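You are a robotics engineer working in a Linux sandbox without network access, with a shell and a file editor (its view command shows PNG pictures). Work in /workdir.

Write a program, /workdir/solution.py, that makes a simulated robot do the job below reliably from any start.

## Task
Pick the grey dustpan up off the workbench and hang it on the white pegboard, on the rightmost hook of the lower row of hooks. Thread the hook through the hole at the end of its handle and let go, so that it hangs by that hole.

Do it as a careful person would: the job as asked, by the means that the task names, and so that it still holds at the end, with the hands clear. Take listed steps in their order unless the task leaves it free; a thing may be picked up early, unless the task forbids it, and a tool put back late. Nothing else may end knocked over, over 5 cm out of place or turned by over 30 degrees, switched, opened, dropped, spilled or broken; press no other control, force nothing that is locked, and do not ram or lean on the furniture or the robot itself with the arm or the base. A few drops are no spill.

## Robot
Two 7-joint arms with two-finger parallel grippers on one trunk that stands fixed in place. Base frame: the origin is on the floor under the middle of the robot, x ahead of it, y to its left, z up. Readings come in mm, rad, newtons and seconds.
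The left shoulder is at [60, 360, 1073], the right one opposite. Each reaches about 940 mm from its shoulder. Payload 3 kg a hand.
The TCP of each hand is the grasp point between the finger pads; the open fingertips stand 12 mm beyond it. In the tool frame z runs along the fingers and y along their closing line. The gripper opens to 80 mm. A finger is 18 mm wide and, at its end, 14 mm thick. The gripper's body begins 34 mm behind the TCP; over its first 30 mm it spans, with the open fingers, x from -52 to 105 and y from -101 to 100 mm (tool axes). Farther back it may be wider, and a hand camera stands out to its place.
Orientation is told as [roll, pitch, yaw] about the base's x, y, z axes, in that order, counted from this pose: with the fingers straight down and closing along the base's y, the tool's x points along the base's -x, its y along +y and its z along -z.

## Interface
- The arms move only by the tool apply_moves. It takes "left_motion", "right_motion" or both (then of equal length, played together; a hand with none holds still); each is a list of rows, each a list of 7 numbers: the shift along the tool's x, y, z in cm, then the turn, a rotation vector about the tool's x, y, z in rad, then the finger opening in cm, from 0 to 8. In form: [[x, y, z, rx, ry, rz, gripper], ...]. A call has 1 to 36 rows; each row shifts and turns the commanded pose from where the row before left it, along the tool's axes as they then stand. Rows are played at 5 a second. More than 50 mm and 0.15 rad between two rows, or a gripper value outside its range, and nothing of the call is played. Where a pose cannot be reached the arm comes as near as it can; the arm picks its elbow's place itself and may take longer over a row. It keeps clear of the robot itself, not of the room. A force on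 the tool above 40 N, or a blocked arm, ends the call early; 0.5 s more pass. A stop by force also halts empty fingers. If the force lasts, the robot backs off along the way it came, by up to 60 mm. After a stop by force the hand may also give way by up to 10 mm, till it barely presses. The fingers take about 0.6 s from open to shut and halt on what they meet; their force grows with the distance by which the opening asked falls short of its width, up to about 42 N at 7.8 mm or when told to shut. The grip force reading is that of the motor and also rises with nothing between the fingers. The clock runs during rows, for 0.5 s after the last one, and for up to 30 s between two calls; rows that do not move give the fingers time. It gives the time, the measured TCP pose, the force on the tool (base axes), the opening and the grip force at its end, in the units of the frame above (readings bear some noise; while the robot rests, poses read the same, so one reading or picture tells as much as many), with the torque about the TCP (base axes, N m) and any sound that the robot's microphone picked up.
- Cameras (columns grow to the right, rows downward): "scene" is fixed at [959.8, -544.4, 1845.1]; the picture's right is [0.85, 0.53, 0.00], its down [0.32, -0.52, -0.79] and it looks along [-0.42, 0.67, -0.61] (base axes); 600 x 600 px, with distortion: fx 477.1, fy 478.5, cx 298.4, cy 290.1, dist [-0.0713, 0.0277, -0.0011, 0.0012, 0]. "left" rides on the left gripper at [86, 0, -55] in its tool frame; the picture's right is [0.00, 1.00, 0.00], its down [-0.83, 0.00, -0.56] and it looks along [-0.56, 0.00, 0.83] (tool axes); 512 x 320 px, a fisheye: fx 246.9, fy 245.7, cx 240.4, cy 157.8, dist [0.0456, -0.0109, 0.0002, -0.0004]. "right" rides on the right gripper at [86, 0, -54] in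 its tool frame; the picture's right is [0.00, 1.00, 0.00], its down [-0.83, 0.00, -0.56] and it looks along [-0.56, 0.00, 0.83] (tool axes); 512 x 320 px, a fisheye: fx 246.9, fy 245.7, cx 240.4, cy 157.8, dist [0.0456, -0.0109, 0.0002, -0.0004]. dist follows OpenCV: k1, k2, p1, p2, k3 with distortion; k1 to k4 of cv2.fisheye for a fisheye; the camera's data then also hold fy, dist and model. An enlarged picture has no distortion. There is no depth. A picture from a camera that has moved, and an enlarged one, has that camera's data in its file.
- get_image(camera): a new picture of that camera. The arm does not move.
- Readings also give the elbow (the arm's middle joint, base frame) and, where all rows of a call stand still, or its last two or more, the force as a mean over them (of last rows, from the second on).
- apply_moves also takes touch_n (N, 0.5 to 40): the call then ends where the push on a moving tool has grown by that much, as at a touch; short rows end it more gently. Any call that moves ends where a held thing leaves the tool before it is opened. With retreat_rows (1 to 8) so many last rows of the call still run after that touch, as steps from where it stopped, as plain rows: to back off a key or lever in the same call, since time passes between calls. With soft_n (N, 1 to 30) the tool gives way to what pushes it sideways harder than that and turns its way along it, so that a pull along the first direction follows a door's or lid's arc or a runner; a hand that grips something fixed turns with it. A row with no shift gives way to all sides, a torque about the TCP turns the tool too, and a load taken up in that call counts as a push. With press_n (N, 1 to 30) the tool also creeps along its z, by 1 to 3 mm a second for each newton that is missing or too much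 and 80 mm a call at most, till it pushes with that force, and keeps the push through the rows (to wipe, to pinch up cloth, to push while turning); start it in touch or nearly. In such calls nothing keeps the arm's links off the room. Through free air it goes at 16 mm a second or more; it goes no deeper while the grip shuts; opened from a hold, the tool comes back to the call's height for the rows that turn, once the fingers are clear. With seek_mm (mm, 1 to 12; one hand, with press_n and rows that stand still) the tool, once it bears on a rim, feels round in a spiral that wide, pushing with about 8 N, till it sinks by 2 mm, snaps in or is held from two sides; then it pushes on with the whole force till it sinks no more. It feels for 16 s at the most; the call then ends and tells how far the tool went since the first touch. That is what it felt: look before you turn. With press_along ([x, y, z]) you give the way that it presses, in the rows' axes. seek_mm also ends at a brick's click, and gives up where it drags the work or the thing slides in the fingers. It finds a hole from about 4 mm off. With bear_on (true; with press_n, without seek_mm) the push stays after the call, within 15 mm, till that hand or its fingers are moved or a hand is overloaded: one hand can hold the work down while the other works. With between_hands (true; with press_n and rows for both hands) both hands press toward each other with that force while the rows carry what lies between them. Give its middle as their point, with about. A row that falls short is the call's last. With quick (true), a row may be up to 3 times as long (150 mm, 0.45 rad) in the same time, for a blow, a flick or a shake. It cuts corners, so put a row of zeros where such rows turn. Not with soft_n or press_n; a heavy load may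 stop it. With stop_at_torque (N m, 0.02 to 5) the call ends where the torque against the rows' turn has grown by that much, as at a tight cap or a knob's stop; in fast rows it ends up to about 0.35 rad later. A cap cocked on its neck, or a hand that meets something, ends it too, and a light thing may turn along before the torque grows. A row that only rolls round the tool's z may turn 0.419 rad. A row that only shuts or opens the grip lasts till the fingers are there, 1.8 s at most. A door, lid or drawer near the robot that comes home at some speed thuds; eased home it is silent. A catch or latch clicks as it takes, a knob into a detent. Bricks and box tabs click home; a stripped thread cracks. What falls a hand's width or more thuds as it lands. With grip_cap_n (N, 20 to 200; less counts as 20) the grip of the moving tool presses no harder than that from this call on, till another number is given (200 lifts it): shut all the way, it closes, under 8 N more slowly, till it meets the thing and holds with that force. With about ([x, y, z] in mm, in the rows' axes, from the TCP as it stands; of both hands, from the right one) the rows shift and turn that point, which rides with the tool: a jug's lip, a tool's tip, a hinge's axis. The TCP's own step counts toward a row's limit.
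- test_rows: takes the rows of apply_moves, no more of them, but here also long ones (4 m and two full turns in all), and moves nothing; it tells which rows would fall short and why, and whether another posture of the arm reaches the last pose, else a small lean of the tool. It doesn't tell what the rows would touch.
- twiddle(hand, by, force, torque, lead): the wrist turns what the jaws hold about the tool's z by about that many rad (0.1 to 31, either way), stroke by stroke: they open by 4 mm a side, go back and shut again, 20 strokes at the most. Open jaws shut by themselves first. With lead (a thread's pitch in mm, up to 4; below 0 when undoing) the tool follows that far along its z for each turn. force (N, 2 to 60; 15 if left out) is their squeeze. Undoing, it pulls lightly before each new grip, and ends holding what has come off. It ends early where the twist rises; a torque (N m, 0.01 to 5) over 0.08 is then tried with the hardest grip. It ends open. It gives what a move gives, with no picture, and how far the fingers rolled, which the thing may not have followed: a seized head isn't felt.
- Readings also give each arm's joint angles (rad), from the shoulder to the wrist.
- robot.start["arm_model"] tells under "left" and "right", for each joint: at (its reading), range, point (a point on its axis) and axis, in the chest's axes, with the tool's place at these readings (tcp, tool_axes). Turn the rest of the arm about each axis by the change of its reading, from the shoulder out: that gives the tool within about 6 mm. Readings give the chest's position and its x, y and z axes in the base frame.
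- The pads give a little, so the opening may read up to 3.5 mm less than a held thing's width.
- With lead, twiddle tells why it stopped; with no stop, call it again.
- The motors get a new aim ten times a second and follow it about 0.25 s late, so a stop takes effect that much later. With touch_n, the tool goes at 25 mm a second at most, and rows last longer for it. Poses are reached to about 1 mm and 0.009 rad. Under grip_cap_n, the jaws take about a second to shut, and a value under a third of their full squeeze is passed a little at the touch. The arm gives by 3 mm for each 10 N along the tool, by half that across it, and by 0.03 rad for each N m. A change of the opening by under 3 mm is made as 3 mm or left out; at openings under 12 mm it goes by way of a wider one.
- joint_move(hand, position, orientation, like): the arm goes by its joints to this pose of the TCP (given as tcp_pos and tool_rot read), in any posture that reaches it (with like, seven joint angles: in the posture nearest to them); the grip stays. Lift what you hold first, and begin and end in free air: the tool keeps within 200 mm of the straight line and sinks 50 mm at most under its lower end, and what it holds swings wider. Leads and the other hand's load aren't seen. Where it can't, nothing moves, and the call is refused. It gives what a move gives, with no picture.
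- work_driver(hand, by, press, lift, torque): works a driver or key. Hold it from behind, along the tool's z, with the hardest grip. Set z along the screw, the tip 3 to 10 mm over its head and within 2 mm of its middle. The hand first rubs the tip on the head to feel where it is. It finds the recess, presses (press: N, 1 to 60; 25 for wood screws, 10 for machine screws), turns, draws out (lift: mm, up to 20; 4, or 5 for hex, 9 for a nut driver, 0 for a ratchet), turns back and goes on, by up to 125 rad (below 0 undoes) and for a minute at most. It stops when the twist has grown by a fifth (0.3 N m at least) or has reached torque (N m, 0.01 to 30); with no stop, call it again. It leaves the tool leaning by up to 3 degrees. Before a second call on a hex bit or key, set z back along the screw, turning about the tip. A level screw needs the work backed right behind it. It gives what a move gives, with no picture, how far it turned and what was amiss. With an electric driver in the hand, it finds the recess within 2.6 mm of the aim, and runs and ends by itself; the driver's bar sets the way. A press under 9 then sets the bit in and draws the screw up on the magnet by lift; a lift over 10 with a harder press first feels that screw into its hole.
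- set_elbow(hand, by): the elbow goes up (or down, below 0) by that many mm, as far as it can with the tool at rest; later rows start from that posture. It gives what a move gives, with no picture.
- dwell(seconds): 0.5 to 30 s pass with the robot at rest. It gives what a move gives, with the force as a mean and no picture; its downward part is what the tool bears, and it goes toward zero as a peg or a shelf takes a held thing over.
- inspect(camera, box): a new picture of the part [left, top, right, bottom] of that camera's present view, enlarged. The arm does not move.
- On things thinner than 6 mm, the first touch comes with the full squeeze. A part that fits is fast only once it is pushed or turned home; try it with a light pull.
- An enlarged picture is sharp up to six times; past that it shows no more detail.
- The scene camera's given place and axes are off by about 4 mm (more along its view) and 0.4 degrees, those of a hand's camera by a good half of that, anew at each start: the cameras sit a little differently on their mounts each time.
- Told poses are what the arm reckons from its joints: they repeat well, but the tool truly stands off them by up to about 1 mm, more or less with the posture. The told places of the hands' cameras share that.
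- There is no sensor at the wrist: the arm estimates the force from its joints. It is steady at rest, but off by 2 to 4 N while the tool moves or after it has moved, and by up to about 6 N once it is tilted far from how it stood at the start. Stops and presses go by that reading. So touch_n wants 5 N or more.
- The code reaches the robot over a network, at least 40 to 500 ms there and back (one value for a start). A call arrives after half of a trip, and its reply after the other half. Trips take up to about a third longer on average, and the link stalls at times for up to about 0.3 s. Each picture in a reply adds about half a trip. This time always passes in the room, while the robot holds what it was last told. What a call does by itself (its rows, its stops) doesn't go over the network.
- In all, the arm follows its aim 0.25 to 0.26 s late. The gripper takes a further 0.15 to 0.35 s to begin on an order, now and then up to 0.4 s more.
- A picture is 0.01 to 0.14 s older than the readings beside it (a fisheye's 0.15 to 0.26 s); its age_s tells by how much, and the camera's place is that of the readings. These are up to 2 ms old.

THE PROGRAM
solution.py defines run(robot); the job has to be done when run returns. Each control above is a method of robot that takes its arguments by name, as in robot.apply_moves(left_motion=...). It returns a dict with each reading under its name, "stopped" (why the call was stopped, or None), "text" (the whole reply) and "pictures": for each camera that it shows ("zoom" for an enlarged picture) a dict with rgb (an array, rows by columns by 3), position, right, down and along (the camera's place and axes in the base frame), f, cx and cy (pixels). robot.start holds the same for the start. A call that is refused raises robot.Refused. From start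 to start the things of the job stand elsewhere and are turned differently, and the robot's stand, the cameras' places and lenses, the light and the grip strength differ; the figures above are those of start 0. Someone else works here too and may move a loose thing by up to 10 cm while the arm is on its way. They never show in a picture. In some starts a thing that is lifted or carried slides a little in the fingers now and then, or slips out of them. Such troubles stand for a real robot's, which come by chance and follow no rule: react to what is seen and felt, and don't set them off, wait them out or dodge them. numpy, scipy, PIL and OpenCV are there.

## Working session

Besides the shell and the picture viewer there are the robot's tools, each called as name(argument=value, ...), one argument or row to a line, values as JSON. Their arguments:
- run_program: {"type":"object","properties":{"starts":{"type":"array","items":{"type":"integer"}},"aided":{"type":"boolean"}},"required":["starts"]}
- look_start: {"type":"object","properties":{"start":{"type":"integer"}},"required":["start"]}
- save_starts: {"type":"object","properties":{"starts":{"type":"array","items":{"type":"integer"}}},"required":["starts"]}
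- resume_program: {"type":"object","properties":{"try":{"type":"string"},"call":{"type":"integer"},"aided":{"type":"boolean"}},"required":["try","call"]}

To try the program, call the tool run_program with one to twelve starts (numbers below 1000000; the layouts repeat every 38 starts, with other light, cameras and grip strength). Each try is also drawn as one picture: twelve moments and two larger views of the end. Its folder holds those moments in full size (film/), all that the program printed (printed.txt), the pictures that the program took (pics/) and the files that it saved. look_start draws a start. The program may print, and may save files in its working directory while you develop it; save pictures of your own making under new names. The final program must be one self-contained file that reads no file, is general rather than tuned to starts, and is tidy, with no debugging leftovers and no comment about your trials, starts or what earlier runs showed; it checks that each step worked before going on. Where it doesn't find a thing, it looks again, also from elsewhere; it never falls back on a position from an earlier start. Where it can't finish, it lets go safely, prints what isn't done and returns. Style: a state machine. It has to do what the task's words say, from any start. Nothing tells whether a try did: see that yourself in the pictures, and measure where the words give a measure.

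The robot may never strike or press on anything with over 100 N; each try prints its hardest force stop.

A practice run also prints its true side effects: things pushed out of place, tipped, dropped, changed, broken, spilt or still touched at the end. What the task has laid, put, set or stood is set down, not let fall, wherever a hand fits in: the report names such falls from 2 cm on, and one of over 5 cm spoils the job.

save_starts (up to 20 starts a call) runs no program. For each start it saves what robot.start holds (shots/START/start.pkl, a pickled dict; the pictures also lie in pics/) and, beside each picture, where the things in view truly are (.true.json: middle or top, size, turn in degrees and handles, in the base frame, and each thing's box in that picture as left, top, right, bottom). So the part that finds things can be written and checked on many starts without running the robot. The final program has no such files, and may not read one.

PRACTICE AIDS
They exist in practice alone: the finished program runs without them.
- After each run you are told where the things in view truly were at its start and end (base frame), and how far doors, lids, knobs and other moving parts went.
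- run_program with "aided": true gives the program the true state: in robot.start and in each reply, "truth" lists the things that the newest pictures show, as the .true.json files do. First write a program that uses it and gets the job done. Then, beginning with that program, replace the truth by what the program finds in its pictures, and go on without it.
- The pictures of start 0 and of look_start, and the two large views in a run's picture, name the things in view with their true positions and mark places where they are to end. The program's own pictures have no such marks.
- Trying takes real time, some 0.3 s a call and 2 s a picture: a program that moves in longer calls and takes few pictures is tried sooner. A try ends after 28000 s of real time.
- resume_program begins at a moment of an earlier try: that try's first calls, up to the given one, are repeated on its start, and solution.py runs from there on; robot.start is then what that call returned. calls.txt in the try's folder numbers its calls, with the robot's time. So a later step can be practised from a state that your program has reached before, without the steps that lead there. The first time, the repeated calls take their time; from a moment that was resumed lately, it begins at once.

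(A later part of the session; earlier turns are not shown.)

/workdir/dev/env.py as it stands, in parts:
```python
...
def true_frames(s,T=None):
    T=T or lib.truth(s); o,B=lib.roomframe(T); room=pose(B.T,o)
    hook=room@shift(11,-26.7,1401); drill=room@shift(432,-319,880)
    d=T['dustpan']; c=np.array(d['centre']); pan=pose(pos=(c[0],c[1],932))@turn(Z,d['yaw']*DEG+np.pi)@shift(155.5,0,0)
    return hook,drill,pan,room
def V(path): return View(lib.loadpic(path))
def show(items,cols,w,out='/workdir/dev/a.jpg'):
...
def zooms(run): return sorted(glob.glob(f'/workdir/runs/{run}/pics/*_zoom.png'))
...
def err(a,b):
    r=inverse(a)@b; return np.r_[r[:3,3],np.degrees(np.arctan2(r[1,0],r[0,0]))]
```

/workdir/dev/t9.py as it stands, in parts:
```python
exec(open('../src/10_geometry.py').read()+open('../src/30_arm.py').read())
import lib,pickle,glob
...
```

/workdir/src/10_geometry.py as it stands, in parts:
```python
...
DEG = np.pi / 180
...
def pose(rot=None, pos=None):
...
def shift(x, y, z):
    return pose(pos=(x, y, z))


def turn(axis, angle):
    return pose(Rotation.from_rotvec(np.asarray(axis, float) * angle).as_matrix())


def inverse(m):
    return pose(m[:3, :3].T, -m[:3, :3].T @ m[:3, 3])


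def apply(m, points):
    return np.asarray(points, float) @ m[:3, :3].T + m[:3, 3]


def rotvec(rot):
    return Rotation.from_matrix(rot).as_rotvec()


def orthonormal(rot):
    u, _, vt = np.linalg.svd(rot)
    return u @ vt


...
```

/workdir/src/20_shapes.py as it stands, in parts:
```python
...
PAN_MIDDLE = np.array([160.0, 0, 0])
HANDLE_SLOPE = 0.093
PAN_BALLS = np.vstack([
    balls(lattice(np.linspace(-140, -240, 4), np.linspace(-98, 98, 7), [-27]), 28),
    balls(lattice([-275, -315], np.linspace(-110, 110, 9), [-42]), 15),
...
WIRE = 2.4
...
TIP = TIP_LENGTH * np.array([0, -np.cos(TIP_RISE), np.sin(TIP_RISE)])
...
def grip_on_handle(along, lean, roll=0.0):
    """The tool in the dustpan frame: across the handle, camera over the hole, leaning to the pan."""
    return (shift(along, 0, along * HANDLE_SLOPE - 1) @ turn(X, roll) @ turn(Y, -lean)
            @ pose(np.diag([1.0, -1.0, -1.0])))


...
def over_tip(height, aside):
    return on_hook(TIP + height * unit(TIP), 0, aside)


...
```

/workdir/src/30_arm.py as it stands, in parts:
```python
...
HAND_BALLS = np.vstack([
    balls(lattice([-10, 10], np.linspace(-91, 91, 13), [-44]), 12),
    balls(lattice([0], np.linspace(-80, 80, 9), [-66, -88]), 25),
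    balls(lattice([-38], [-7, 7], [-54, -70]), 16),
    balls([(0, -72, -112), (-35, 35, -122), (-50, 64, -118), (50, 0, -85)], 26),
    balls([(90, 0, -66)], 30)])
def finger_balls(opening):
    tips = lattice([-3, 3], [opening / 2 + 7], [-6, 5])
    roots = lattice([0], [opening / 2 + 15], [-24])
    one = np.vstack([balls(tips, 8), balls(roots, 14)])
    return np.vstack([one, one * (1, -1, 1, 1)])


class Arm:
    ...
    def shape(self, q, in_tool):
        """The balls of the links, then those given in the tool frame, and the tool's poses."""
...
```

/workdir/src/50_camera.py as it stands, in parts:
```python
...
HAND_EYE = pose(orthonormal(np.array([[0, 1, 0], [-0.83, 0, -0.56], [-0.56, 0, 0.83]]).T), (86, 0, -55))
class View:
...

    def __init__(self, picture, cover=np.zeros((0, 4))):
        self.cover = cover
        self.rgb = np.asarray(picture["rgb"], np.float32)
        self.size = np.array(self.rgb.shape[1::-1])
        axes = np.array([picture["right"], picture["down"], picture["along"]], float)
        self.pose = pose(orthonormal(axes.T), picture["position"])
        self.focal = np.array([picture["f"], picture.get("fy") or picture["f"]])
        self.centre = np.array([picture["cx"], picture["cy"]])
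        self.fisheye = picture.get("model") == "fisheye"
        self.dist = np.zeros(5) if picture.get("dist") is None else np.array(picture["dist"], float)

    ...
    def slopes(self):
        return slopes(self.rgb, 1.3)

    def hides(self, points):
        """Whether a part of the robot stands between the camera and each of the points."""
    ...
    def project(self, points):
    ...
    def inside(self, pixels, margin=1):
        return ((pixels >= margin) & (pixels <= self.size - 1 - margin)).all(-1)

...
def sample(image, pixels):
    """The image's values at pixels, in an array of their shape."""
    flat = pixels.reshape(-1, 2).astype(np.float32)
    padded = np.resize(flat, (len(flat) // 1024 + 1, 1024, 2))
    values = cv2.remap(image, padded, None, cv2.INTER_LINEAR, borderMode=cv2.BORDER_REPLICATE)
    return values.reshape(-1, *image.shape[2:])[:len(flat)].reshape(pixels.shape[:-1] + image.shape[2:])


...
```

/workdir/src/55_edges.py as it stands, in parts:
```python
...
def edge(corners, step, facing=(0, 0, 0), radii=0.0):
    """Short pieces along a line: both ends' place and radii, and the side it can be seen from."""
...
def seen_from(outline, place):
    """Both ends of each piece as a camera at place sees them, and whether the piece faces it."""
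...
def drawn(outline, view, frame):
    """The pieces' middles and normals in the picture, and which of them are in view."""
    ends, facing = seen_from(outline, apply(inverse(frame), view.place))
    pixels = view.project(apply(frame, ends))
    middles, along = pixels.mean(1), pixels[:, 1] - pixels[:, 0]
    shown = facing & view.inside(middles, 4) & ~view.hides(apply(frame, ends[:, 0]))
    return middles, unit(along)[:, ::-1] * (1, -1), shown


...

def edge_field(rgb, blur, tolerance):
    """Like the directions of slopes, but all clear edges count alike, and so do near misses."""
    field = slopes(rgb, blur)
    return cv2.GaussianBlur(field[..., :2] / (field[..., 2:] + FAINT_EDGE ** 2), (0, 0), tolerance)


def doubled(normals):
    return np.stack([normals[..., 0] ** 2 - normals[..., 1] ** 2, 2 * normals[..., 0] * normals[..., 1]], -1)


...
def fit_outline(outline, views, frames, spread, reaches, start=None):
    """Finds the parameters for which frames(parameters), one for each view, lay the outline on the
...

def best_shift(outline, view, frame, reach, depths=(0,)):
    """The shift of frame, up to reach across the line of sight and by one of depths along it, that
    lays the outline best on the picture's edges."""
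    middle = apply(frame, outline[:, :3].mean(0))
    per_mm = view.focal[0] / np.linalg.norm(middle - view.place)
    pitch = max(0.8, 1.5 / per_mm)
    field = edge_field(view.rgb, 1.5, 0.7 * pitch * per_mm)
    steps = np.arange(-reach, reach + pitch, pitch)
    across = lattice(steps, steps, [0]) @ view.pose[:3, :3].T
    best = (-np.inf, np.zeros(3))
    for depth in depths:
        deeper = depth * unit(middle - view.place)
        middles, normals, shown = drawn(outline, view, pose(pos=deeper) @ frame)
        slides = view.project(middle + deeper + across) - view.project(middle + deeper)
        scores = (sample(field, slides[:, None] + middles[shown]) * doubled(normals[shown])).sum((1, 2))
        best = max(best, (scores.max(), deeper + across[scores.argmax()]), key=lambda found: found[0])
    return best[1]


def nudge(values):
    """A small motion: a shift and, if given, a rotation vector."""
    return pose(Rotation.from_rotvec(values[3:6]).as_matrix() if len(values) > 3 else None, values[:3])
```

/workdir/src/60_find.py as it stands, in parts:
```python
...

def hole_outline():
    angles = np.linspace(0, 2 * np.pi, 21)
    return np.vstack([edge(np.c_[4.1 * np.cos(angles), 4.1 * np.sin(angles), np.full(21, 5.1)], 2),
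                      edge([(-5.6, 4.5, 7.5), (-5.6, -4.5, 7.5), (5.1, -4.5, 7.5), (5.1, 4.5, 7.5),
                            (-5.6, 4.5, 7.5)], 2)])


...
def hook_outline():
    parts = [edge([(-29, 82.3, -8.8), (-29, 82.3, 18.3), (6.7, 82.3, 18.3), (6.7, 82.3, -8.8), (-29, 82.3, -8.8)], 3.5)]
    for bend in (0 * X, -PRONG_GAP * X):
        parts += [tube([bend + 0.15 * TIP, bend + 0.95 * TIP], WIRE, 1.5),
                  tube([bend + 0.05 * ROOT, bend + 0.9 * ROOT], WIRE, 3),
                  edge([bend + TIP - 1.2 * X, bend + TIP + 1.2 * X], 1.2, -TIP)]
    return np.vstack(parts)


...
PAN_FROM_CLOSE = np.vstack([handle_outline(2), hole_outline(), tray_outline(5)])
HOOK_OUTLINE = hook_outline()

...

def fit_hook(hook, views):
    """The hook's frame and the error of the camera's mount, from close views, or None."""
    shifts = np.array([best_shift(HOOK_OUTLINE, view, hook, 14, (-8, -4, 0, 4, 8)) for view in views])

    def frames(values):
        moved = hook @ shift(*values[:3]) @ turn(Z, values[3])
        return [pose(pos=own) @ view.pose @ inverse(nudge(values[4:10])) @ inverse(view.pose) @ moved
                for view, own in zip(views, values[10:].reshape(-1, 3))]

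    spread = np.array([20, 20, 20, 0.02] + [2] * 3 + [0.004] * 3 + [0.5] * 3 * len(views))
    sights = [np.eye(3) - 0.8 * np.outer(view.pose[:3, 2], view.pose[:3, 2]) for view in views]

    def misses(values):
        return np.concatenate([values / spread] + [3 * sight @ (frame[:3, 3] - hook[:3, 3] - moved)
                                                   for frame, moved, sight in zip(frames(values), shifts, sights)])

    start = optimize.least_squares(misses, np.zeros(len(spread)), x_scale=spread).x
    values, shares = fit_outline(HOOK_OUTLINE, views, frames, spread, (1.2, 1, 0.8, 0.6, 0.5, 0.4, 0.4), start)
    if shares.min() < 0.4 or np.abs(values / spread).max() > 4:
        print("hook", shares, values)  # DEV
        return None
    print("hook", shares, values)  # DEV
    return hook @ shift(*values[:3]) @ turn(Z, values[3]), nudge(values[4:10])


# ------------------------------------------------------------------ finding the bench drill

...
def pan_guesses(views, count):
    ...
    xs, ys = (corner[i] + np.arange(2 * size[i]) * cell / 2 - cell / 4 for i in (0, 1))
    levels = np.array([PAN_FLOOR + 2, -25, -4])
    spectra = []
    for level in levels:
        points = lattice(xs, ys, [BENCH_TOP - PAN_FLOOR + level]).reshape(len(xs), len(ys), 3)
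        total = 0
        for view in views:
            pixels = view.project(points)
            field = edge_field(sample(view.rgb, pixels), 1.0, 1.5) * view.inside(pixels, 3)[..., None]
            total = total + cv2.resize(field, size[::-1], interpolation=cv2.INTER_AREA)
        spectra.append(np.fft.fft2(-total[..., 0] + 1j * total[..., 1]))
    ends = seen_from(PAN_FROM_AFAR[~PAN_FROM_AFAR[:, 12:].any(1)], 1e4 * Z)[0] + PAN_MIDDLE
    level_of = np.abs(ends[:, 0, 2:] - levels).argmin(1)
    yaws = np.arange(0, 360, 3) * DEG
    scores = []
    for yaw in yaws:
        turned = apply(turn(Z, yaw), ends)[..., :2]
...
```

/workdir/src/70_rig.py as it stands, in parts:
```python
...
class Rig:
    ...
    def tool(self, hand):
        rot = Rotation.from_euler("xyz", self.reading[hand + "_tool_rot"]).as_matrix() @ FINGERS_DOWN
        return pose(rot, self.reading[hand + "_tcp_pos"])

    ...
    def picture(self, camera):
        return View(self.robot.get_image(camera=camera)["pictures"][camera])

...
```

```bash
cd /workdir && python3 - <<'E'
p='src/50_camera.py'; s=open(p).read()
s=s.replace('''    def __init__(self, picture, cover=np.zeros((0, 4))):
        self.cover = cover
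        self.rgb = np.asarray(picture["rgb"], np.float32)
        self.size = np.array(self.rgb.shape[1::-1])
        axes = np.array([picture["right"], picture["down"], picture["along"]], float)
        self.pose = pose(orthonormal(axes.T), picture["position"])
''','''    def __init__(self, picture, cover=np.zeros((0, 4)), mount_error=np.eye(4)):
        self.cover = cover
        self.rgb = np.asarray(picture["rgb"], np.float32)
        self.size = np.array(self.rgb.shape[1::-1])
        self.free = np.ones(self.rgb.shape[:2] + (1,), np.float32)
        axes = np.array([picture["right"], picture["down"], picture["along"]], float)
        self.pose = pose(orthonormal(axes.T), picture["position"]) @ mount_error
''')
s=s.replace('''        return slopes(self.rgb, 1.3)

''','''        return slopes(self.rgb, 1.3) * self.free

    def masked(self, free):
        """The same picture, of which only the pixels marked as free count."""
        view = copy.copy(self)
        view.free = free[..., None].astype(np.float32)
        view.slopes = self.slopes * view.free
        return view

''')
open(p,'w').write(s)
p='src/10_geometry.py'; s=open(p).read()
s="import copy\n"+s
open(p,'w').write(s)
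p='src/55_edges.py'; s=open(p).read()
s=s.replace('''    shown = facing & view.inside(middles, 4) & ~view.hides(apply(frame, ends[:, 0]))
''','''    shown = (facing & view.inside(middles, 4) & (sample(view.free, middles)[:, 0] > 0.5)
             & ~view.hides(apply(frame, ends[:, 0])))
''')
s=s.replace('''def edge_field(rgb, blur, tolerance):
    """Like the directions of slopes, but all clear edges count alike, and so do near misses."""
    field = slopes(rgb, blur)
    return''','''def edge_field(field, tolerance):
    """Like the directions of slopes, but all clear edges count alike, and so do near misses."""
    return''')
s=s.replace("field = edge_field(view.rgb, 1.5, 0.7 * pitch * per_mm)","field = edge_field(view.slopes, 0.7 * pitch * per_mm)")
s=s.replace("def best_shift(outline, view, frame, reach, depths=(0,)):","def best_shift(outline, view, frame, reach, pitch, depths=(0,)):")
s=s.replace("    pitch = max(0.8, 1.5 / per_mm)\n","")
s=s.replace("    steps = np.arange(-reach, reach + pitch, pitch)\n","    steps = np.arange(-reach, reach + pitch / 2, pitch)\n")
s=s.replace('''def nudge(values):''','''def likeliest(outline, views, frames, tolerance):
    """The one of frames that lays the outline best on the pictures' edges, give or take so many mm."""
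    scores = np.zeros(len(frames))
    for view in views:
        nearest = np.linalg.norm(apply(frames[0], outline[:, :3]) - view.place, axis=1).min()
        field = edge_field(view.slopes, tolerance * view.focal[0] / nearest)
        for i, frame in enumerate(frames):
            middles, normals, shown = drawn(outline, view, frame)
            scores[i] += (sample(field, middles[shown]) * doubled(normals[shown])).sum()
    return frames[scores.argmax()]


def nudge(values):''')
open(p,'w').write(s)
p='src/60_find.py'; s=open(p).read()
s=s.replace("edge_field(sample(view.rgb, pixels), 1.0, 1.5)","edge_field(slopes(sample(view.rgb, pixels), 1.0), 1.5)")
s=s.replace("best_shift(HOOK_OUTLINE, view, hook, 14, (-8, -4, 0, 4, 8))","best_shift(HOOK_OUTLINE, view, hook, 14, 0.8, (-8, -4, 0, 4, 8))")
s=s.replace('''def hole_outline():
    angles = np.linspace(0, 2 * np.pi, 21)
    return np.vstack([edge(np.c_[4.1 * np.cos(angles), 4.1 * np.sin(angles), np.full(21, 5.1)], 2),
''','''def ring(radius, height, sides):
    angles = np.linspace(0, 2 * np.pi, sides + 1)
    return np.c_[radius * np.cos(angles), radius * np.sin(angles), np.full(sides + 1, height)]


def hole_outline():
    return np.vstack([edge(ring(HOLE, HOLE_DEPTH / 2, 20), 2),
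''')
s=s.replace('''                  edge([bend + TIP - 1.2 * X, bend + TIP + 1.2 * X], 1.2, -TIP)]''','''                  edge([bend + TIP - 1.2 * X, bend + TIP + 1.2 * X], 1.2, -TIP),
                  edge(bend + apply(over_tip(0, 0), ring(WIRE, 0, 6)), 0.8, TIP)]''')
s+='''

def fit_held_pan(held, tool, views):
    """The dustpan's frame in the tool's, given where it was last. None if it isn't between the fingers."""
    def fit(start):
        values, shares = fit_outline(PAN_FROM_CLOSE, views, lambda v: [tool @ nudge(v) @ start] * len(views),
                                     (8, 2, 8, 0.04, 0.15, 0.03), (2, 1.5, 1, 0.7, 0.5, 0.4))
        found = nudge(values) @ start
        return found, min(share_met(HANDLE_END, views[-1], tool @ found, 0.4), 1.3 * shares.mean())

    found, share = fit(held)
    if share < 0.7:
        slipped = [tool @ shift(0, 0, sunk) @ turn(Y, pivot * DEG) @ held @ shift(slide, 0, slide * HANDLE_SLOPE)
                   for sunk in (0, -4, 4, 8) for pivot in range(-20, 36, 5) for slide in range(-30, 16, 2)]
        other = fit(inverse(tool) @ likeliest(HANDLE_END, views[-1:], slipped, 0.8))
        found, share = max((found, share), other, key=lambda pair: pair[1])
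    print("held", share)  # DEV
    return found if share > 0.45 else None


def past_handle(view, pan):
    """The view less what the handle covers: what is left lies beside it or shows through its hole."""
    def filled(points):
        corners = cv2.convexHull(np.round(view.project(apply(pan, points))).astype(np.int32))
        return cv2.fillConvexPoly(np.zeros(view.rgb.shape[:2], np.uint8), corners, 1)

    sides = seen_from(HANDLE_END, apply(inverse(pan), view.place))[0].reshape(-1, 3)
    through = filled(ring(HOLE, HOLE_DEPTH / 2, 20)) & filled(ring(HOLE, -HOLE_DEPTH / 2, 20))
    return view.masked(ndimage.binary_erosion(through | ~filled(sides) & 1, iterations=5))


def sight_hook(hook, view, pan, reach):
    """The hook's frame as it shows past the held dustpan, within reach of where it was, or None."""
    view = past_handle(view, pan)
    start = best_shift(HOOK_OUTLINE, view, hook, reach, 0.3) @ view.pose[:3, :3]

    def frames(values):
        return [pose(pos=view.pose[:3, :3] @ (start + values)) @ hook]

    values, shares = fit_outline(HOOK_OUTLINE, [view], frames, (1, 1, 0.5), (0.5, 0.4, 0.3, 0.3))
    print("sight", shares, start, values)  # DEV
    return frames(values)[0] if shares[0] > 0.35 else None
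'''
s=s.replace('''HOOK_OUTLINE = hook_outline()''','''HANDLE_END = PAN_FROM_CLOSE[PAN_FROM_CLOSE[:, 0] > -45]
HOOK_OUTLINE = hook_outline()''')
open(p,'w').write(s)
p='src/55_edges.py'; s=open(p).read()
s=s.replace('''def best_shift(''','''def share_met(outline, view, frame, reach):
    return fit_outline(outline, [view], lambda _: [frame], [1], [reach])[1][0]


def best_shift(''')
open(p,'w').write(s)
p='src/20_shapes.py'; s=open(p).read()
s=s.replace("HANDLE_SLOPE = 0.093\n","HANDLE_SLOPE = 0.093\nHOLE, HOLE_DEPTH = 4.1, 10.2\n")
open(p,'w').write(s)
E
cat > dev/t24.py <<'E'
from env import *
items=[]; rng=np.random.default_rng(1)
for run,s in(('016_start1',1),('016_start2',2),('016_start17',17)):
    vs=[V(f) for f in zooms(run)[-3:]]; hook=true_frames(s)[0]@shift(0,-1,1.5)
    for k in range(3):
        t=time.time(); r=fit_hook(hook@shift(*rng.normal(size=3)*4),vs)
        if r: print(s,err(hook,r[0]),time.time()-t)
    for v in vs: v.pose=v.pose@r[1]; items.append((v,(HOOK_OUTLINE,r[0])))
show(items,3,600)
E
cd dev; python3 t24.py
```

```text
hook [0.72 0.66 0.57] [-1.29 -4.11 -1.82  0.   -1.14 -1.72  1.61 -0.    0.   -0.   -0.09  0.24 -0.35  0.05  0.06  0.34  0.03 -0.3   0.  ]
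1 [ 0.09 -0.83 -0.49  0.13] 0.3607778549194336
hook [0.49 0.67 0.58] [ 3.32 -5.59 -4.99  0.   -3.23  0.77  3.14 -0.    0.   -0.01 -0.29 -0.21 -0.07  0.21 -0.07  0.08  0.08  0.28 -0.01]
1 [-1.9  -1.97 -3.2   0.27] 0.21396088600158691
hook [0.72 0.66 0.57] [ 2.23 -3.15 -1.96  0.   -1.15 -1.72  1.61 -0.    0.   -0.   -0.09  0.24 -0.35  0.05  0.06  0.34  0.03 -0.3   0.  ]
1 [ 0.08 -0.83 -0.5   0.13] 0.2250375747680664
hook [0.72 0.65 0.63] [-0.18  0.01 -1.53  0.    0.8   1.06 -0.87 -0.   -0.    0.    0.01 -0.03  0.42  0.04 -0.1  -0.21 -0.05  0.13 -0.21]
2 [1.   0.13 0.66 0.27] 0.291881799697876
hook [0.72 0.65 0.63] [ 3.94  0.78  2.57  0.    0.8   1.07 -0.86 -0.   -0.    0.    0.01 -0.03  0.42  0.04 -0.1  -0.21 -0.05  0.13 -0.2 ]
2 [0.99 0.13 0.64 0.27] 0.21230125427246094
hook [0.72 0.65 0.63] [-1.39 -0.03  1.81  0.    0.8   1.07 -0.86 -0.   -0.    0.    0.01 -0.03  0.42  0.04 -0.1  -0.21 -0.05  0.13 -0.21]
2 [1.   0.13 0.64 0.27] 0.21582579612731934
hook [0.74 0.7  0.68] [ 3.68  0.51  0.14  0.    2.22  1.45 -0.62 -0.01  0.   -0.   -0.09 -0.24  0.08 -0.14 -0.06 -0.07  0.23  0.3  -0.01]
17 [ 0.56 -0.51  0.17  0.11] 0.29099273681640625
hook [0.74 0.7  0.68] [ 1.66 -5.69 -3.84  0.    2.22  1.44 -0.62 -0.01  0.   -0.   -0.09 -0.24  0.07 -0.14 -0.06 -0.07  0.23  0.3  -0.01]
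17 [ 0.56 -0.51  0.19  0.11] 0.21408343315124512
hook [0.74 0.7  0.42] [11.28  6.88  3.45  0.    2.11 -0.92 -1.54 -0.01  0.   -0.    0.18 -0.14  0.05 -0.05  0.02 -0.06 -0.12  0.11  0.01]
17 [ 0.44 -0.68  2.75  0.19] 0.2137315273284912
```

View /workdir/dev/a.jpg

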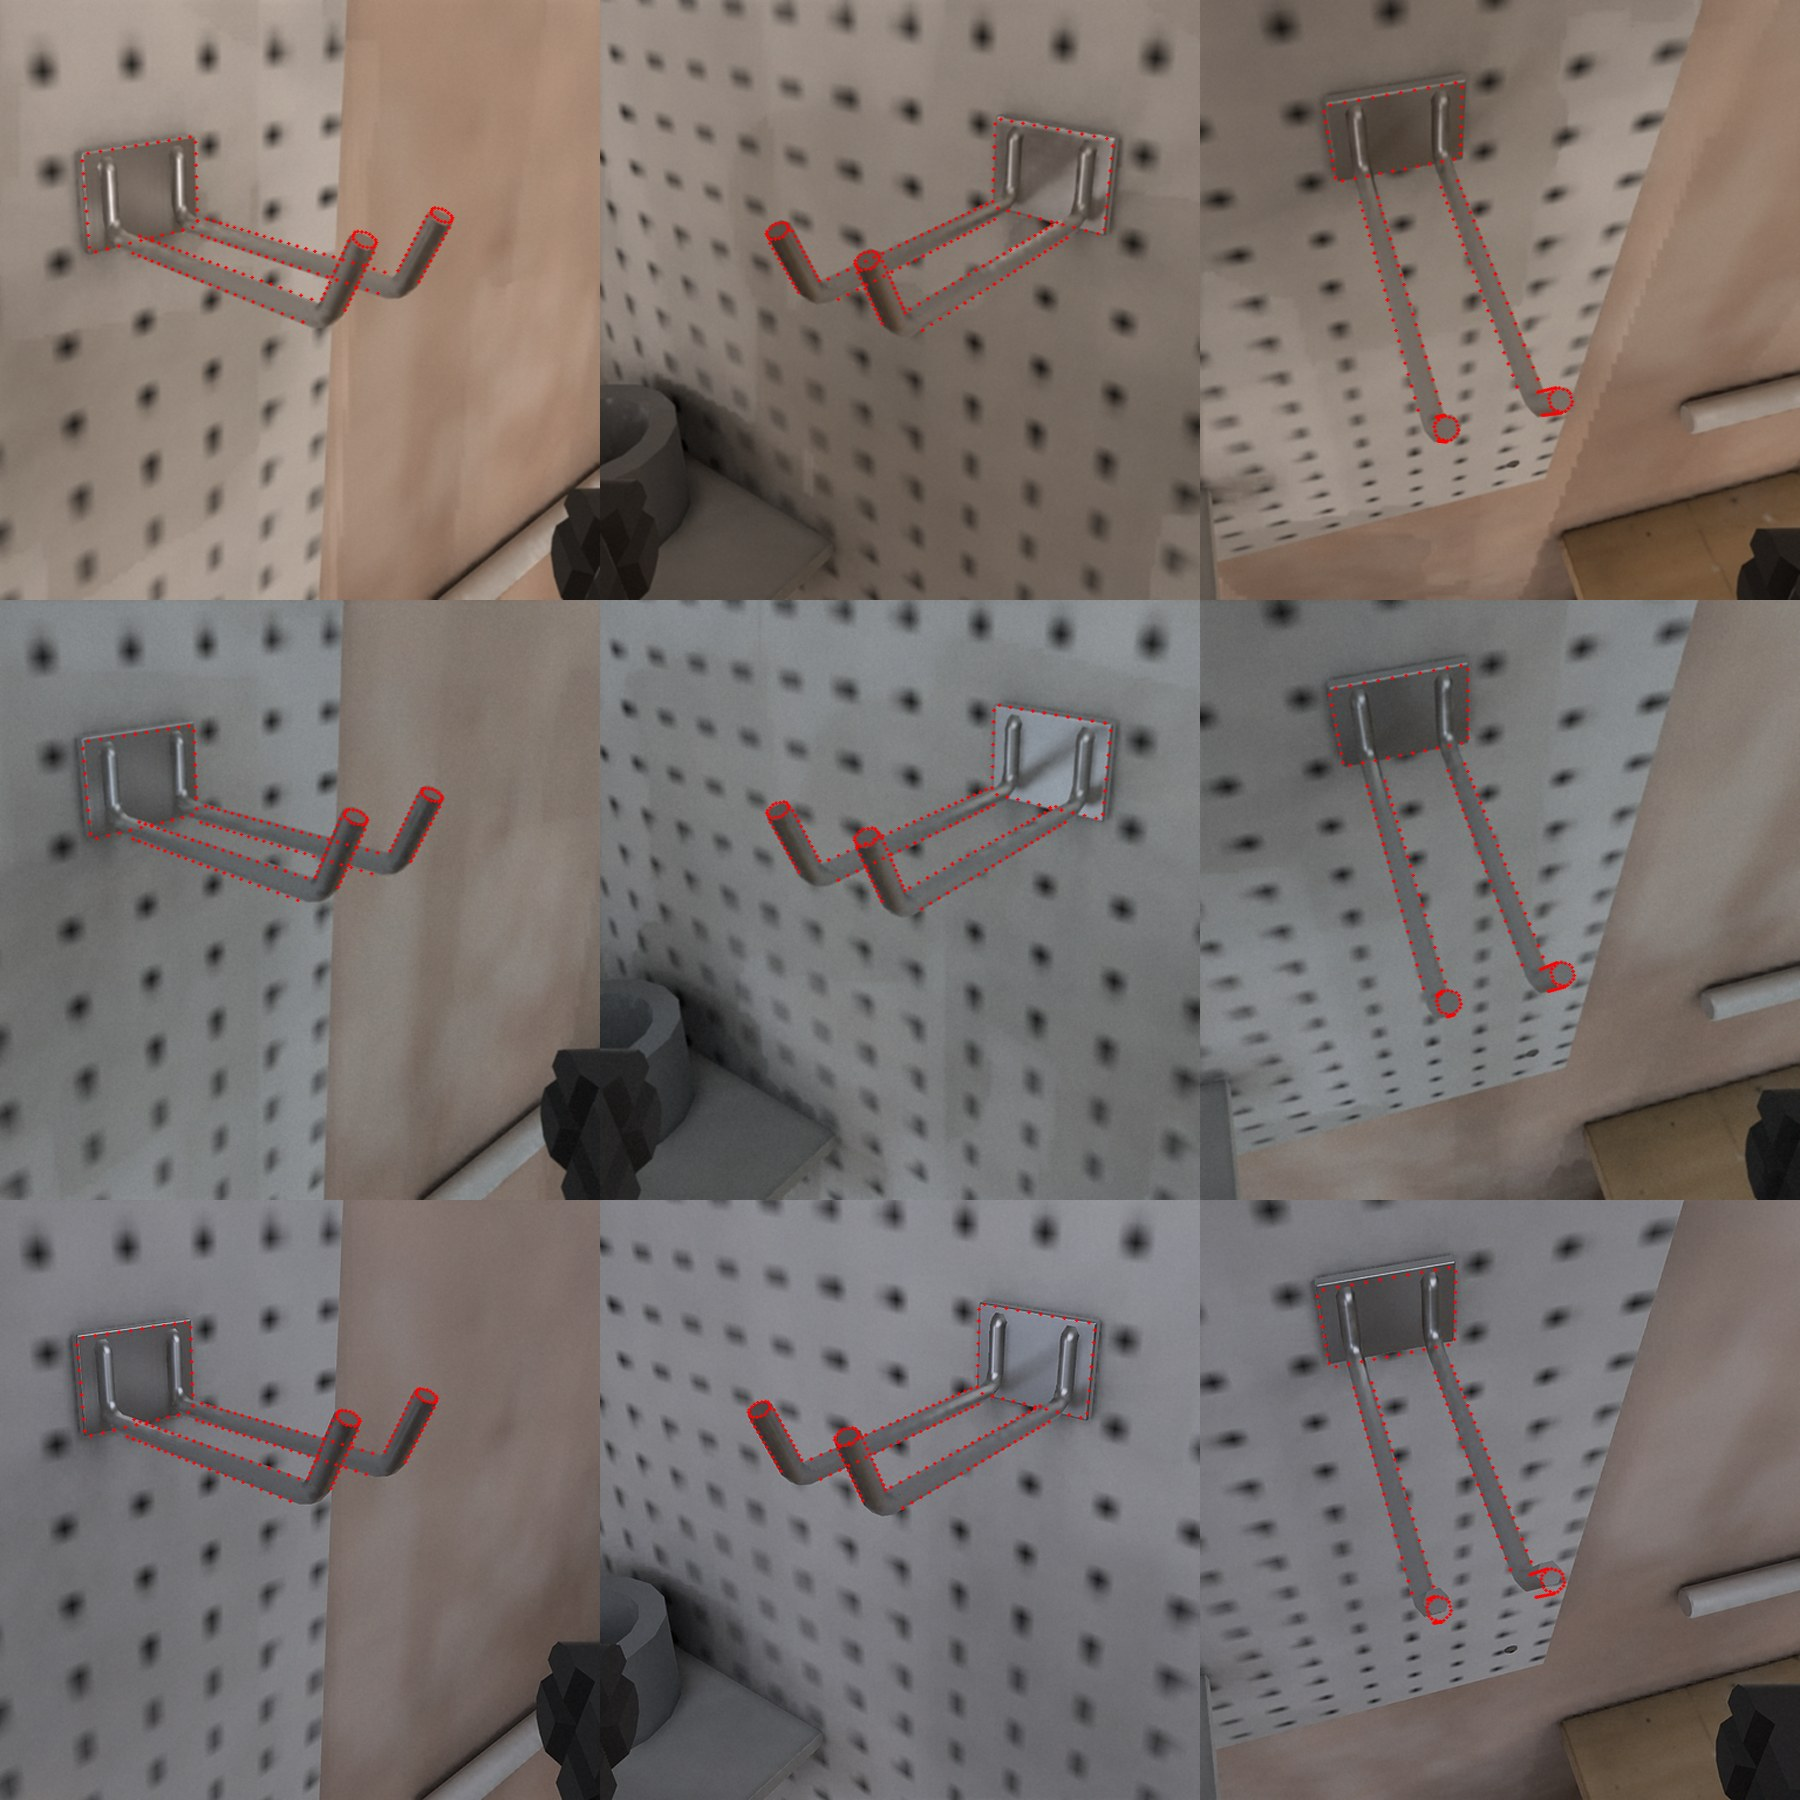

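```bash
cd /workdir && python3 - <<'E'
p='src/60_find.py'; s=open(p).read()
a=s.index("def fit_hook("); b=s.index("# ------------------------------------------------------------------ finding the bench drill")
s=s[:a]+'''def fit_hook(hook, views):
    """The hook's frame and the error of the camera's mount, from close views, or None."""
    def frames(values):
        moved = hook @ shift(*values[:3]) @ turn(Z, values[3])
        return [pose(pos=own) @ view.pose @ inverse(nudge(values[4:10])) @ inverse(view.pose) @ moved
                for view, own in zip(views, values[10:].reshape(-1, 3))]

    def misses(values, places):
        return np.concatenate([values / spread] + [(frame[:3, 3] - place) @ view.pose[:3, :3] * (3, 3, 0.3)
                                                   for frame, place, view in zip(frames(values), places, views)])

    spread = np.array([20, 20, 20, 0.02] + [2] * 3 + [0.004] * 3 + [0.5] * 3 * len(views))
    values, fits = np.zeros(len(spread)), []
    for search in ((28, 1.0, (-16, -8, 0, 8, 16)), (7, 0.5, (-3, 0, 3)), (4, 0.4, (0,))):
        places = [frame[:3, 3] + best_shift(HOOK_OUTLINE, view, frame, *search)
                  for view, frame in zip(views, frames(values))]
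        start = optimize.least_squares(misses, values, x_scale=spread, loss="soft_l1", args=(places,)).x
        fits.append(fit_outline(HOOK_OUTLINE, views, frames, spread, (1, 0.8, 0.6, 0.5, 0.4, 0.4), start))
        values, shares = max(fits, key=lambda fit: fit[1].sum())
    print("hook", shares, values)  # DEV
    if shares.min() < 0.45 or np.abs(values / spread).max() > 4:
        return None
    return hook @ shift(*values[:3]) @ turn(Z, values[3]), nudge(values[4:10])


'''+s[b:]
open(p,'w').write(s)
E
cat > dev/t24.py <<'E'
from env import *
import io,contextlib
rng=np.random.default_rng(1)
for run,s in(('016_start1',1),('016_start2',2),('016_start17',17)):
    vs=[V(f) for f in zooms(run)[-3:]]; hook=true_frames(s)[0]@shift(0,-1,1.5)
    for k in range(10):
        d=rng.normal(size=3)*5-(22*(k>7),0,0)
        with contextlib.redirect_stdout(io.StringIO()) as b:
            t=time.time(); r=fit_hook(hook@shift(*d)@turn(Z,rng.normal()*.01),vs)
        print(s,d,r and err(hook,r[0]),round(time.time()-t,1),b.getvalue()[:22])
E
cd dev; python3 t24.py
cat > t25.py <<'E'
from env import *
items=[]; rng=np.random.default_rng(1)
for run,s,h in(('014_start0',0,'left'),('014_start5',5,'left'),('014_start12',12,'right')):
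    Z_=zooms(run)[-4:]; W=sorted(glob.glob(f'/workdir/runs/{run}/pics/*_{h}.png'))[-4:]; hook=true_frames(s)[0]@shift(0,-1,1.5)
    for k,(w,z) in enumerate(zip(W,Z_)):
        vs=[V(w),V(z)]; tool=vs[1].pose@inverse(HAND_EYE); c=np.vstack([HAND_BALLS[:-1],finger_balls(22)])
        for v in vs: v.cover=np.c_[apply(tool,c[:,:3]),c[:,3]]
        grip=grip_on_handle(-70,15*DEG); t=time.time()
        held=fit_held_pan(inverse(grip),tool,vs); e=grip@held; print(s,k,e[:3,3],np.degrees(rotvec(e[:3,:3])),round(time.time()-t,2))
        t=time.time(); h2=fit_held_pan(turn(Y,rng.uniform(-15,15)*DEG)@held@shift(rng.uniform(-10,20),0,0),tool,vs); e=inverse(held)@h2; print('   re',e[:3,3],np.degrees(rotvec(e[:3,:3])),round(time.time()-t,2))
        it=[vs[1],(PAN_FROM_CLOSE,tool@held)]
        if k>=2:
            for j in range(3):
                hk=sight_hook(pose(pos=rng.normal(size=3)*1.2)@hook,vs[1],tool@held,6)
                if hk is not None: print('    tip in pan',apply(inverse(tool@held)@hk,TIP))
            it[0]=past_handle(vs[1],tool@held); it[0].rgb=it[0].rgb*(.6+.4*it[0].free); it[1]=(HOOK_OUTLINE,hk if hk is not None else hook)
        if k==0: it=[vs[0],it[1]]
        items.append(tuple(it))
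show(items,4,490)
E
python3 t25.py
```

```text
1 [1.73 4.11 1.65] [ 0.07 -0.83 -0.5   0.11] 0.9 hook [0.72 0.66 0.57] 
1 [ 4.53  2.23 -2.68] [ 0.1  -0.83 -0.52  0.14] 0.7 hook [0.72 0.66 0.57] 
1 [1.82 1.47 0.14] [ 0.09 -0.83 -0.51  0.14] 0.6 hook [0.72 0.66 0.57] 
1 [-3.68 -0.81 -2.41] [ 0.09 -0.83 -0.52  0.14] 0.6 hook [0.72 0.66 0.57] 
1 [ 0.2  -1.46 -3.91] [ 0.08 -0.83 -0.52  0.13] 0.6 hook [0.72 0.66 0.57] 
1 [ 0.04 -1.38  6.47] [ 0.1  -0.82 -0.49  0.15] 0.6 hook [0.72 0.66 0.57] 
1 [-13.56  -9.45  -0.87] [ 0.06 -0.84 -0.51  0.12] 0.6 hook [0.72 0.66 0.57] 
1 [ 1.07  1.09 10.59] [ 0.07 -0.83 -0.47  0.11] 0.6 hook [0.72 0.66 0.57] 
1 [-23.89  10.21   3.23] [ 0.07 -0.82 -0.5   0.15] 0.7 hook [0.72 0.66 0.57] 
1 [-24.57  -8.24   0.84] [ 0.05 -0.83 -0.5   0.13] 0.7 hook [0.72 0.66 0.57] 
2 [-6.14 -3.42 -0.36] [0.97 0.12 0.64 0.24] 0.7 hook [0.72 0.65 0.63] 
2 [-0.49  0.48  0.18] [0.99 0.12 0.65 0.25] 0.7 hook [0.72 0.65 0.63] 
2 [2.97 4.46 1.6 ] [0.98 0.13 0.65 0.25] 0.6 hook [0.72 0.65 0.63] 
2 [ 3.66 -2.51  4.4 ] [0.98 0.12 0.65 0.24] 0.7 hook [0.72 0.65 0.63] 
2 [ 4.57 -0.1  -6.24] [0.99 0.12 0.63 0.26] 0.6 hook [0.72 0.65 0.63] 
2 [ 0.27  1.36 -4.91] [0.97 0.12 0.63 0.24] 0.6 hook [0.72 0.65 0.63] 
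2 [ 1.   -2.33  1.18] [1.   0.13 0.65 0.28] 0.6 hook [0.72 0.65 0.63] 
2 [-8.24  1.27  6.12] [0.98 0.13 0.66 0.26] 0.6 hook [0.72 0.65 0.63] 
2 [-26.05   3.76   1.27] [0.97 0.13 0.65 0.28] 0.7 hook [0.72 0.65 0.63] 
2 [-23.73  -7.41  -0.55] [0.95 0.12 0.63 0.25] 0.7 hook [0.72 0.65 0.63] 
17 [ 3.88  0.97 -8.15] [ 0.54 -0.52  0.15  0.09] 0.9 hook [0.74 0.7  0.68] 
17 [ 4.42  3.4  -3.2 ] [ 0.56 -0.51  0.17  0.11] 0.6 hook [0.74 0.7  0.68] 
17 [2.23 2.34 4.38] [ 0.57 -0.51  0.19  0.12] 0.6 hook [0.74 0.7  0.68] 
17 [-0.47 -1.29  5.28] [ 0.52 -0.52  0.18  0.07] 0.7 hook [0.74 0.69 0.68] 
17 [-0.69  0.17 -7.13] [ 0.56 -0.51  0.16  0.12] 0.7 hook [0.74 0.7  0.68] 
17 [-3.26  4.31 -0.63] [ 0.56 -0.51  0.18  0.13] 0.7 hook [0.74 0.69 0.68] 
17 [ 6.09  1.91 -4.38] [ 0.54 -0.52  0.16  0.08] 0.6 hook [0.74 0.7  0.68] 
17 [ 8.77 -0.56 -3.44] [ 0.57 -0.52  0.17  0.12] 0.6 hook [0.74 0.7  0.68] 
17 [-22.96   4.26   0.17] [ 0.52 -0.51  0.17  0.11] 0.6 hook [0.74 0.7  0.68] 
17 [-25.57   2.35  -5.17] [ 0.53 -0.51  0.16  0.12] 0.7 hook [0.74 0.7  0.68] 
held 0.7960467707139199
0 0 [ 1.   -0.79 -1.15] [-0.07  0.76  0.23] 0.07
held 0.788763234535058
   re [0.01 0.01 0.39] [ 0.82 -1.03  0.07] 0.35
held 0.6867494834580481
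0 1 [ 0.74 -0.75 -0.9 ] [ 0.02  0.28 -0.03] 0.44
held 0.6395952290830809
   re [-0.08  0.04  0.66] [ 0.9  -1.13  0.09] 0.33
held 0.8400827924250559
0 2 [ 1.05 -0.99 -1.29] [-0.22 -0.66  0.32] 0.08
held 0.8367229101610322
   re [ 0.02  0.01 -0.12] [ 0.42 -0.17  0.08] 0.04
sight [0.35] [ 2.1  1.8 -0. ] [-0.2  -0.61 -0.04]
    tip in pan [ 31.39  -6.71 -62.63]
sight [0.35] [ 0.9  2.1 -0. ] [-0.28 -0.54 -0.05]
sight [0.38] [ 1.8  0.3 -0. ] [-0.13 -0.3  -0.  ]
    tip in pan [ 31.26  -6.69 -63.63]
held 0.7976529546003124
0 3 [ 1.28 -0.79 -1.88] [ 0.01 -0.64  0.24] 0.08
held 0.7891324870873304
   re [-0.02  0.03 -0.08] [1.21 0.63 0.13] 0.49
sight [0.28] [ 0.6 -0.9  0. ] [ 0.08  0.12 -0.26]
sight [0.3] [ 0.6  0.9 -0. ] [ 0.05 -0.27 -0.05]
sight [0.33] [-1.2 -3.   0. ] [-0.17  0.19  0.17]
held 0.812860141494515
5 0 [-0.74  0.98  5.09] [-0.32 -0.9   0.33] 0.07
held 0.8132092182934819
   re [-0.01 -0.    0.03] [-0.02 -0.02 -0.01] 0.03
held 0.3924826208641958Traceback (most recent call last):
  File "/workdir/dev/t25.py", line 9, in <module>
    held=fit_held_pan(inverse(grip),tool,vs); e=grip@held; print(s,k,e[:3,3],np.degrees(rotvec(e[:3,:3])),round(time.time()-t,2))
                                                ~~~~^~~~~
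ValueError: matmul: Input operand 1 does not have enough dimensions (has 0, gufunc core with signature (n?,k),(k,m?)->(n?,m?) requires 1)
```

View /workdir/dev/a.jpg

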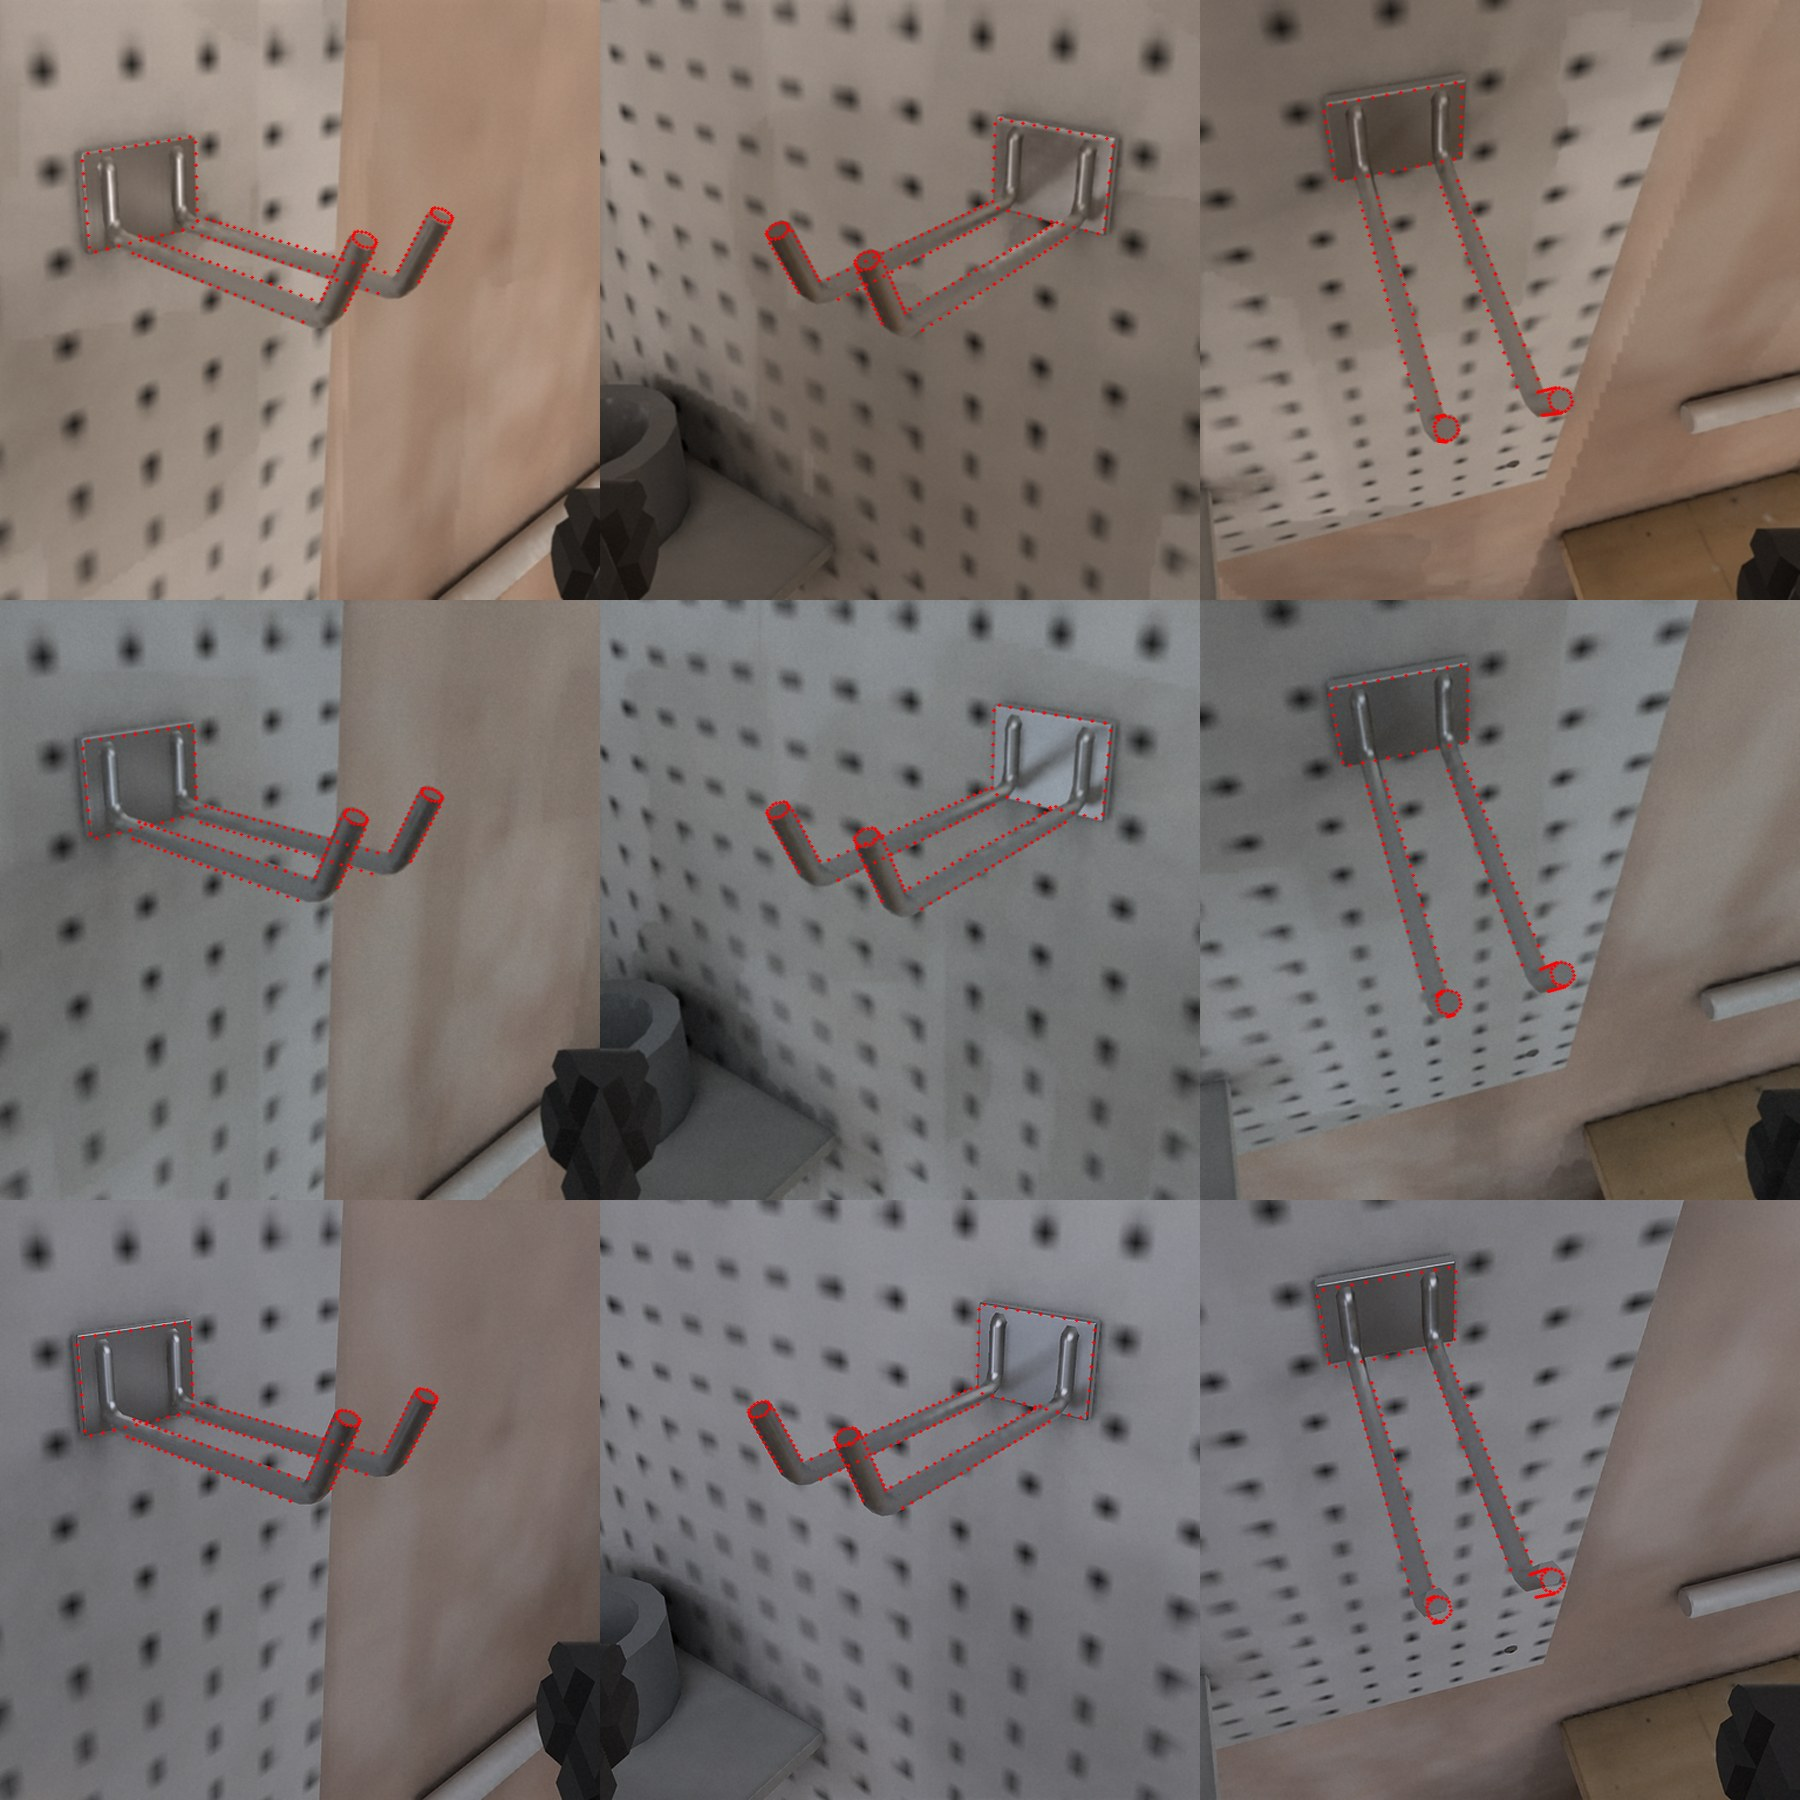

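```bash
cd /workdir/dev && sed -i 's/grip=grip_on_handle(-70,15\*DEG); t=time.time()/grip=grip_on_handle(-70,15*DEG); t=time.time()\n        if fit_held_pan(inverse(grip),tool,vs) is None: items.append((vs[1],(PAN_FROM_CLOSE,tool@inverse(grip)),"FAIL")); continue/; s/e=inverse(held)@h2;/e=inverse(held)@h2 if h2 is not None else np.eye(4)[[1,2,0,3]];/' t25.py && python3 t25.py | tail -42
```

```text
sight [0.3] [ 0.6  0.9 -0. ] [ 0.05 -0.27 -0.05]
sight [0.33] [-1.2 -3.   0. ] [-0.17  0.19  0.17]
held 0.812860141494515
held 0.812860141494515
5 0 [-0.74  0.98  5.09] [-0.32 -0.9   0.33] 0.11
held 0.8132092182934819
   re [-0.01 -0.    0.03] [-0.02 -0.02 -0.01] 0.03
held 0.3924826208641958
held 0.2086431953116898
held 0.23934976548678194
held 0.8017160355736739
held 0.8017160355736739
12 0 [-0.33  0.32 -0.31] [-0.1  -0.03 -0.93] 0.08
held 0.7568641826361566
   re [0.07 0.04 0.07] [ 0.42 -2.67  0.43] 0.33
held 0.8257274585462865
held 0.8257274585462865
12 1 [-0.49  0.28  0.14] [-0.41 -0.12 -0.54] 0.08
held 0.8252145494107422
   re [-0. -0. -0.] [ 0.02  0.   -0.02] 0.38
held 0.7841017289200429
held 0.7841017289200429
12 2 [-0.17  0.51  0.4 ] [-0.35 -0.55 -0.36] 0.08
held 0.7802015702927497
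   re [ 0.01  0.01 -0.07] [-0.04  0.03  0.04] 0.34
sight [0.48] [1.2 4.2 0. ] [-0.1  -0.5   0.24]
    tip in pan [ 33.65  -6.7  -65.65]
sight [0.49] [-0.9  0.3  0. ] [-0.06 -0.39  0.17]
    tip in pan [ 33.73  -6.7  -66.03]
sight [0.51] [-0.6  0.3  0. ] [ 0.09 -0.14  0.04]
    tip in pan [ 33.85  -6.69 -67.06]
held 0.8251683806558091
held 0.8251683806558091
12 3 [-0.29  0.45  0.65] [-0.32 -0.65 -0.26] 0.08
held 0.8255670722485451
   re [ 0.    0.   -0.04] [-0.01  0.01  0.01] 0.34
sight [0.43] [ 0.3  1.2 -0. ] [ 0.14 -0.18  0.08]
    tip in pan [ -0.04  -0.37 -17.33]
sight [0.42] [ 0.9  1.5 -0. ] [ 0.25 -0.42  0.38]
    tip in pan [ -0.05  -0.51 -16.46]
sight [0.42] [-0.9  2.1 -0. ] [ 0.18 -0.51  0.26]
    tip in pan [ -0.05  -0.46 -16.79]
```

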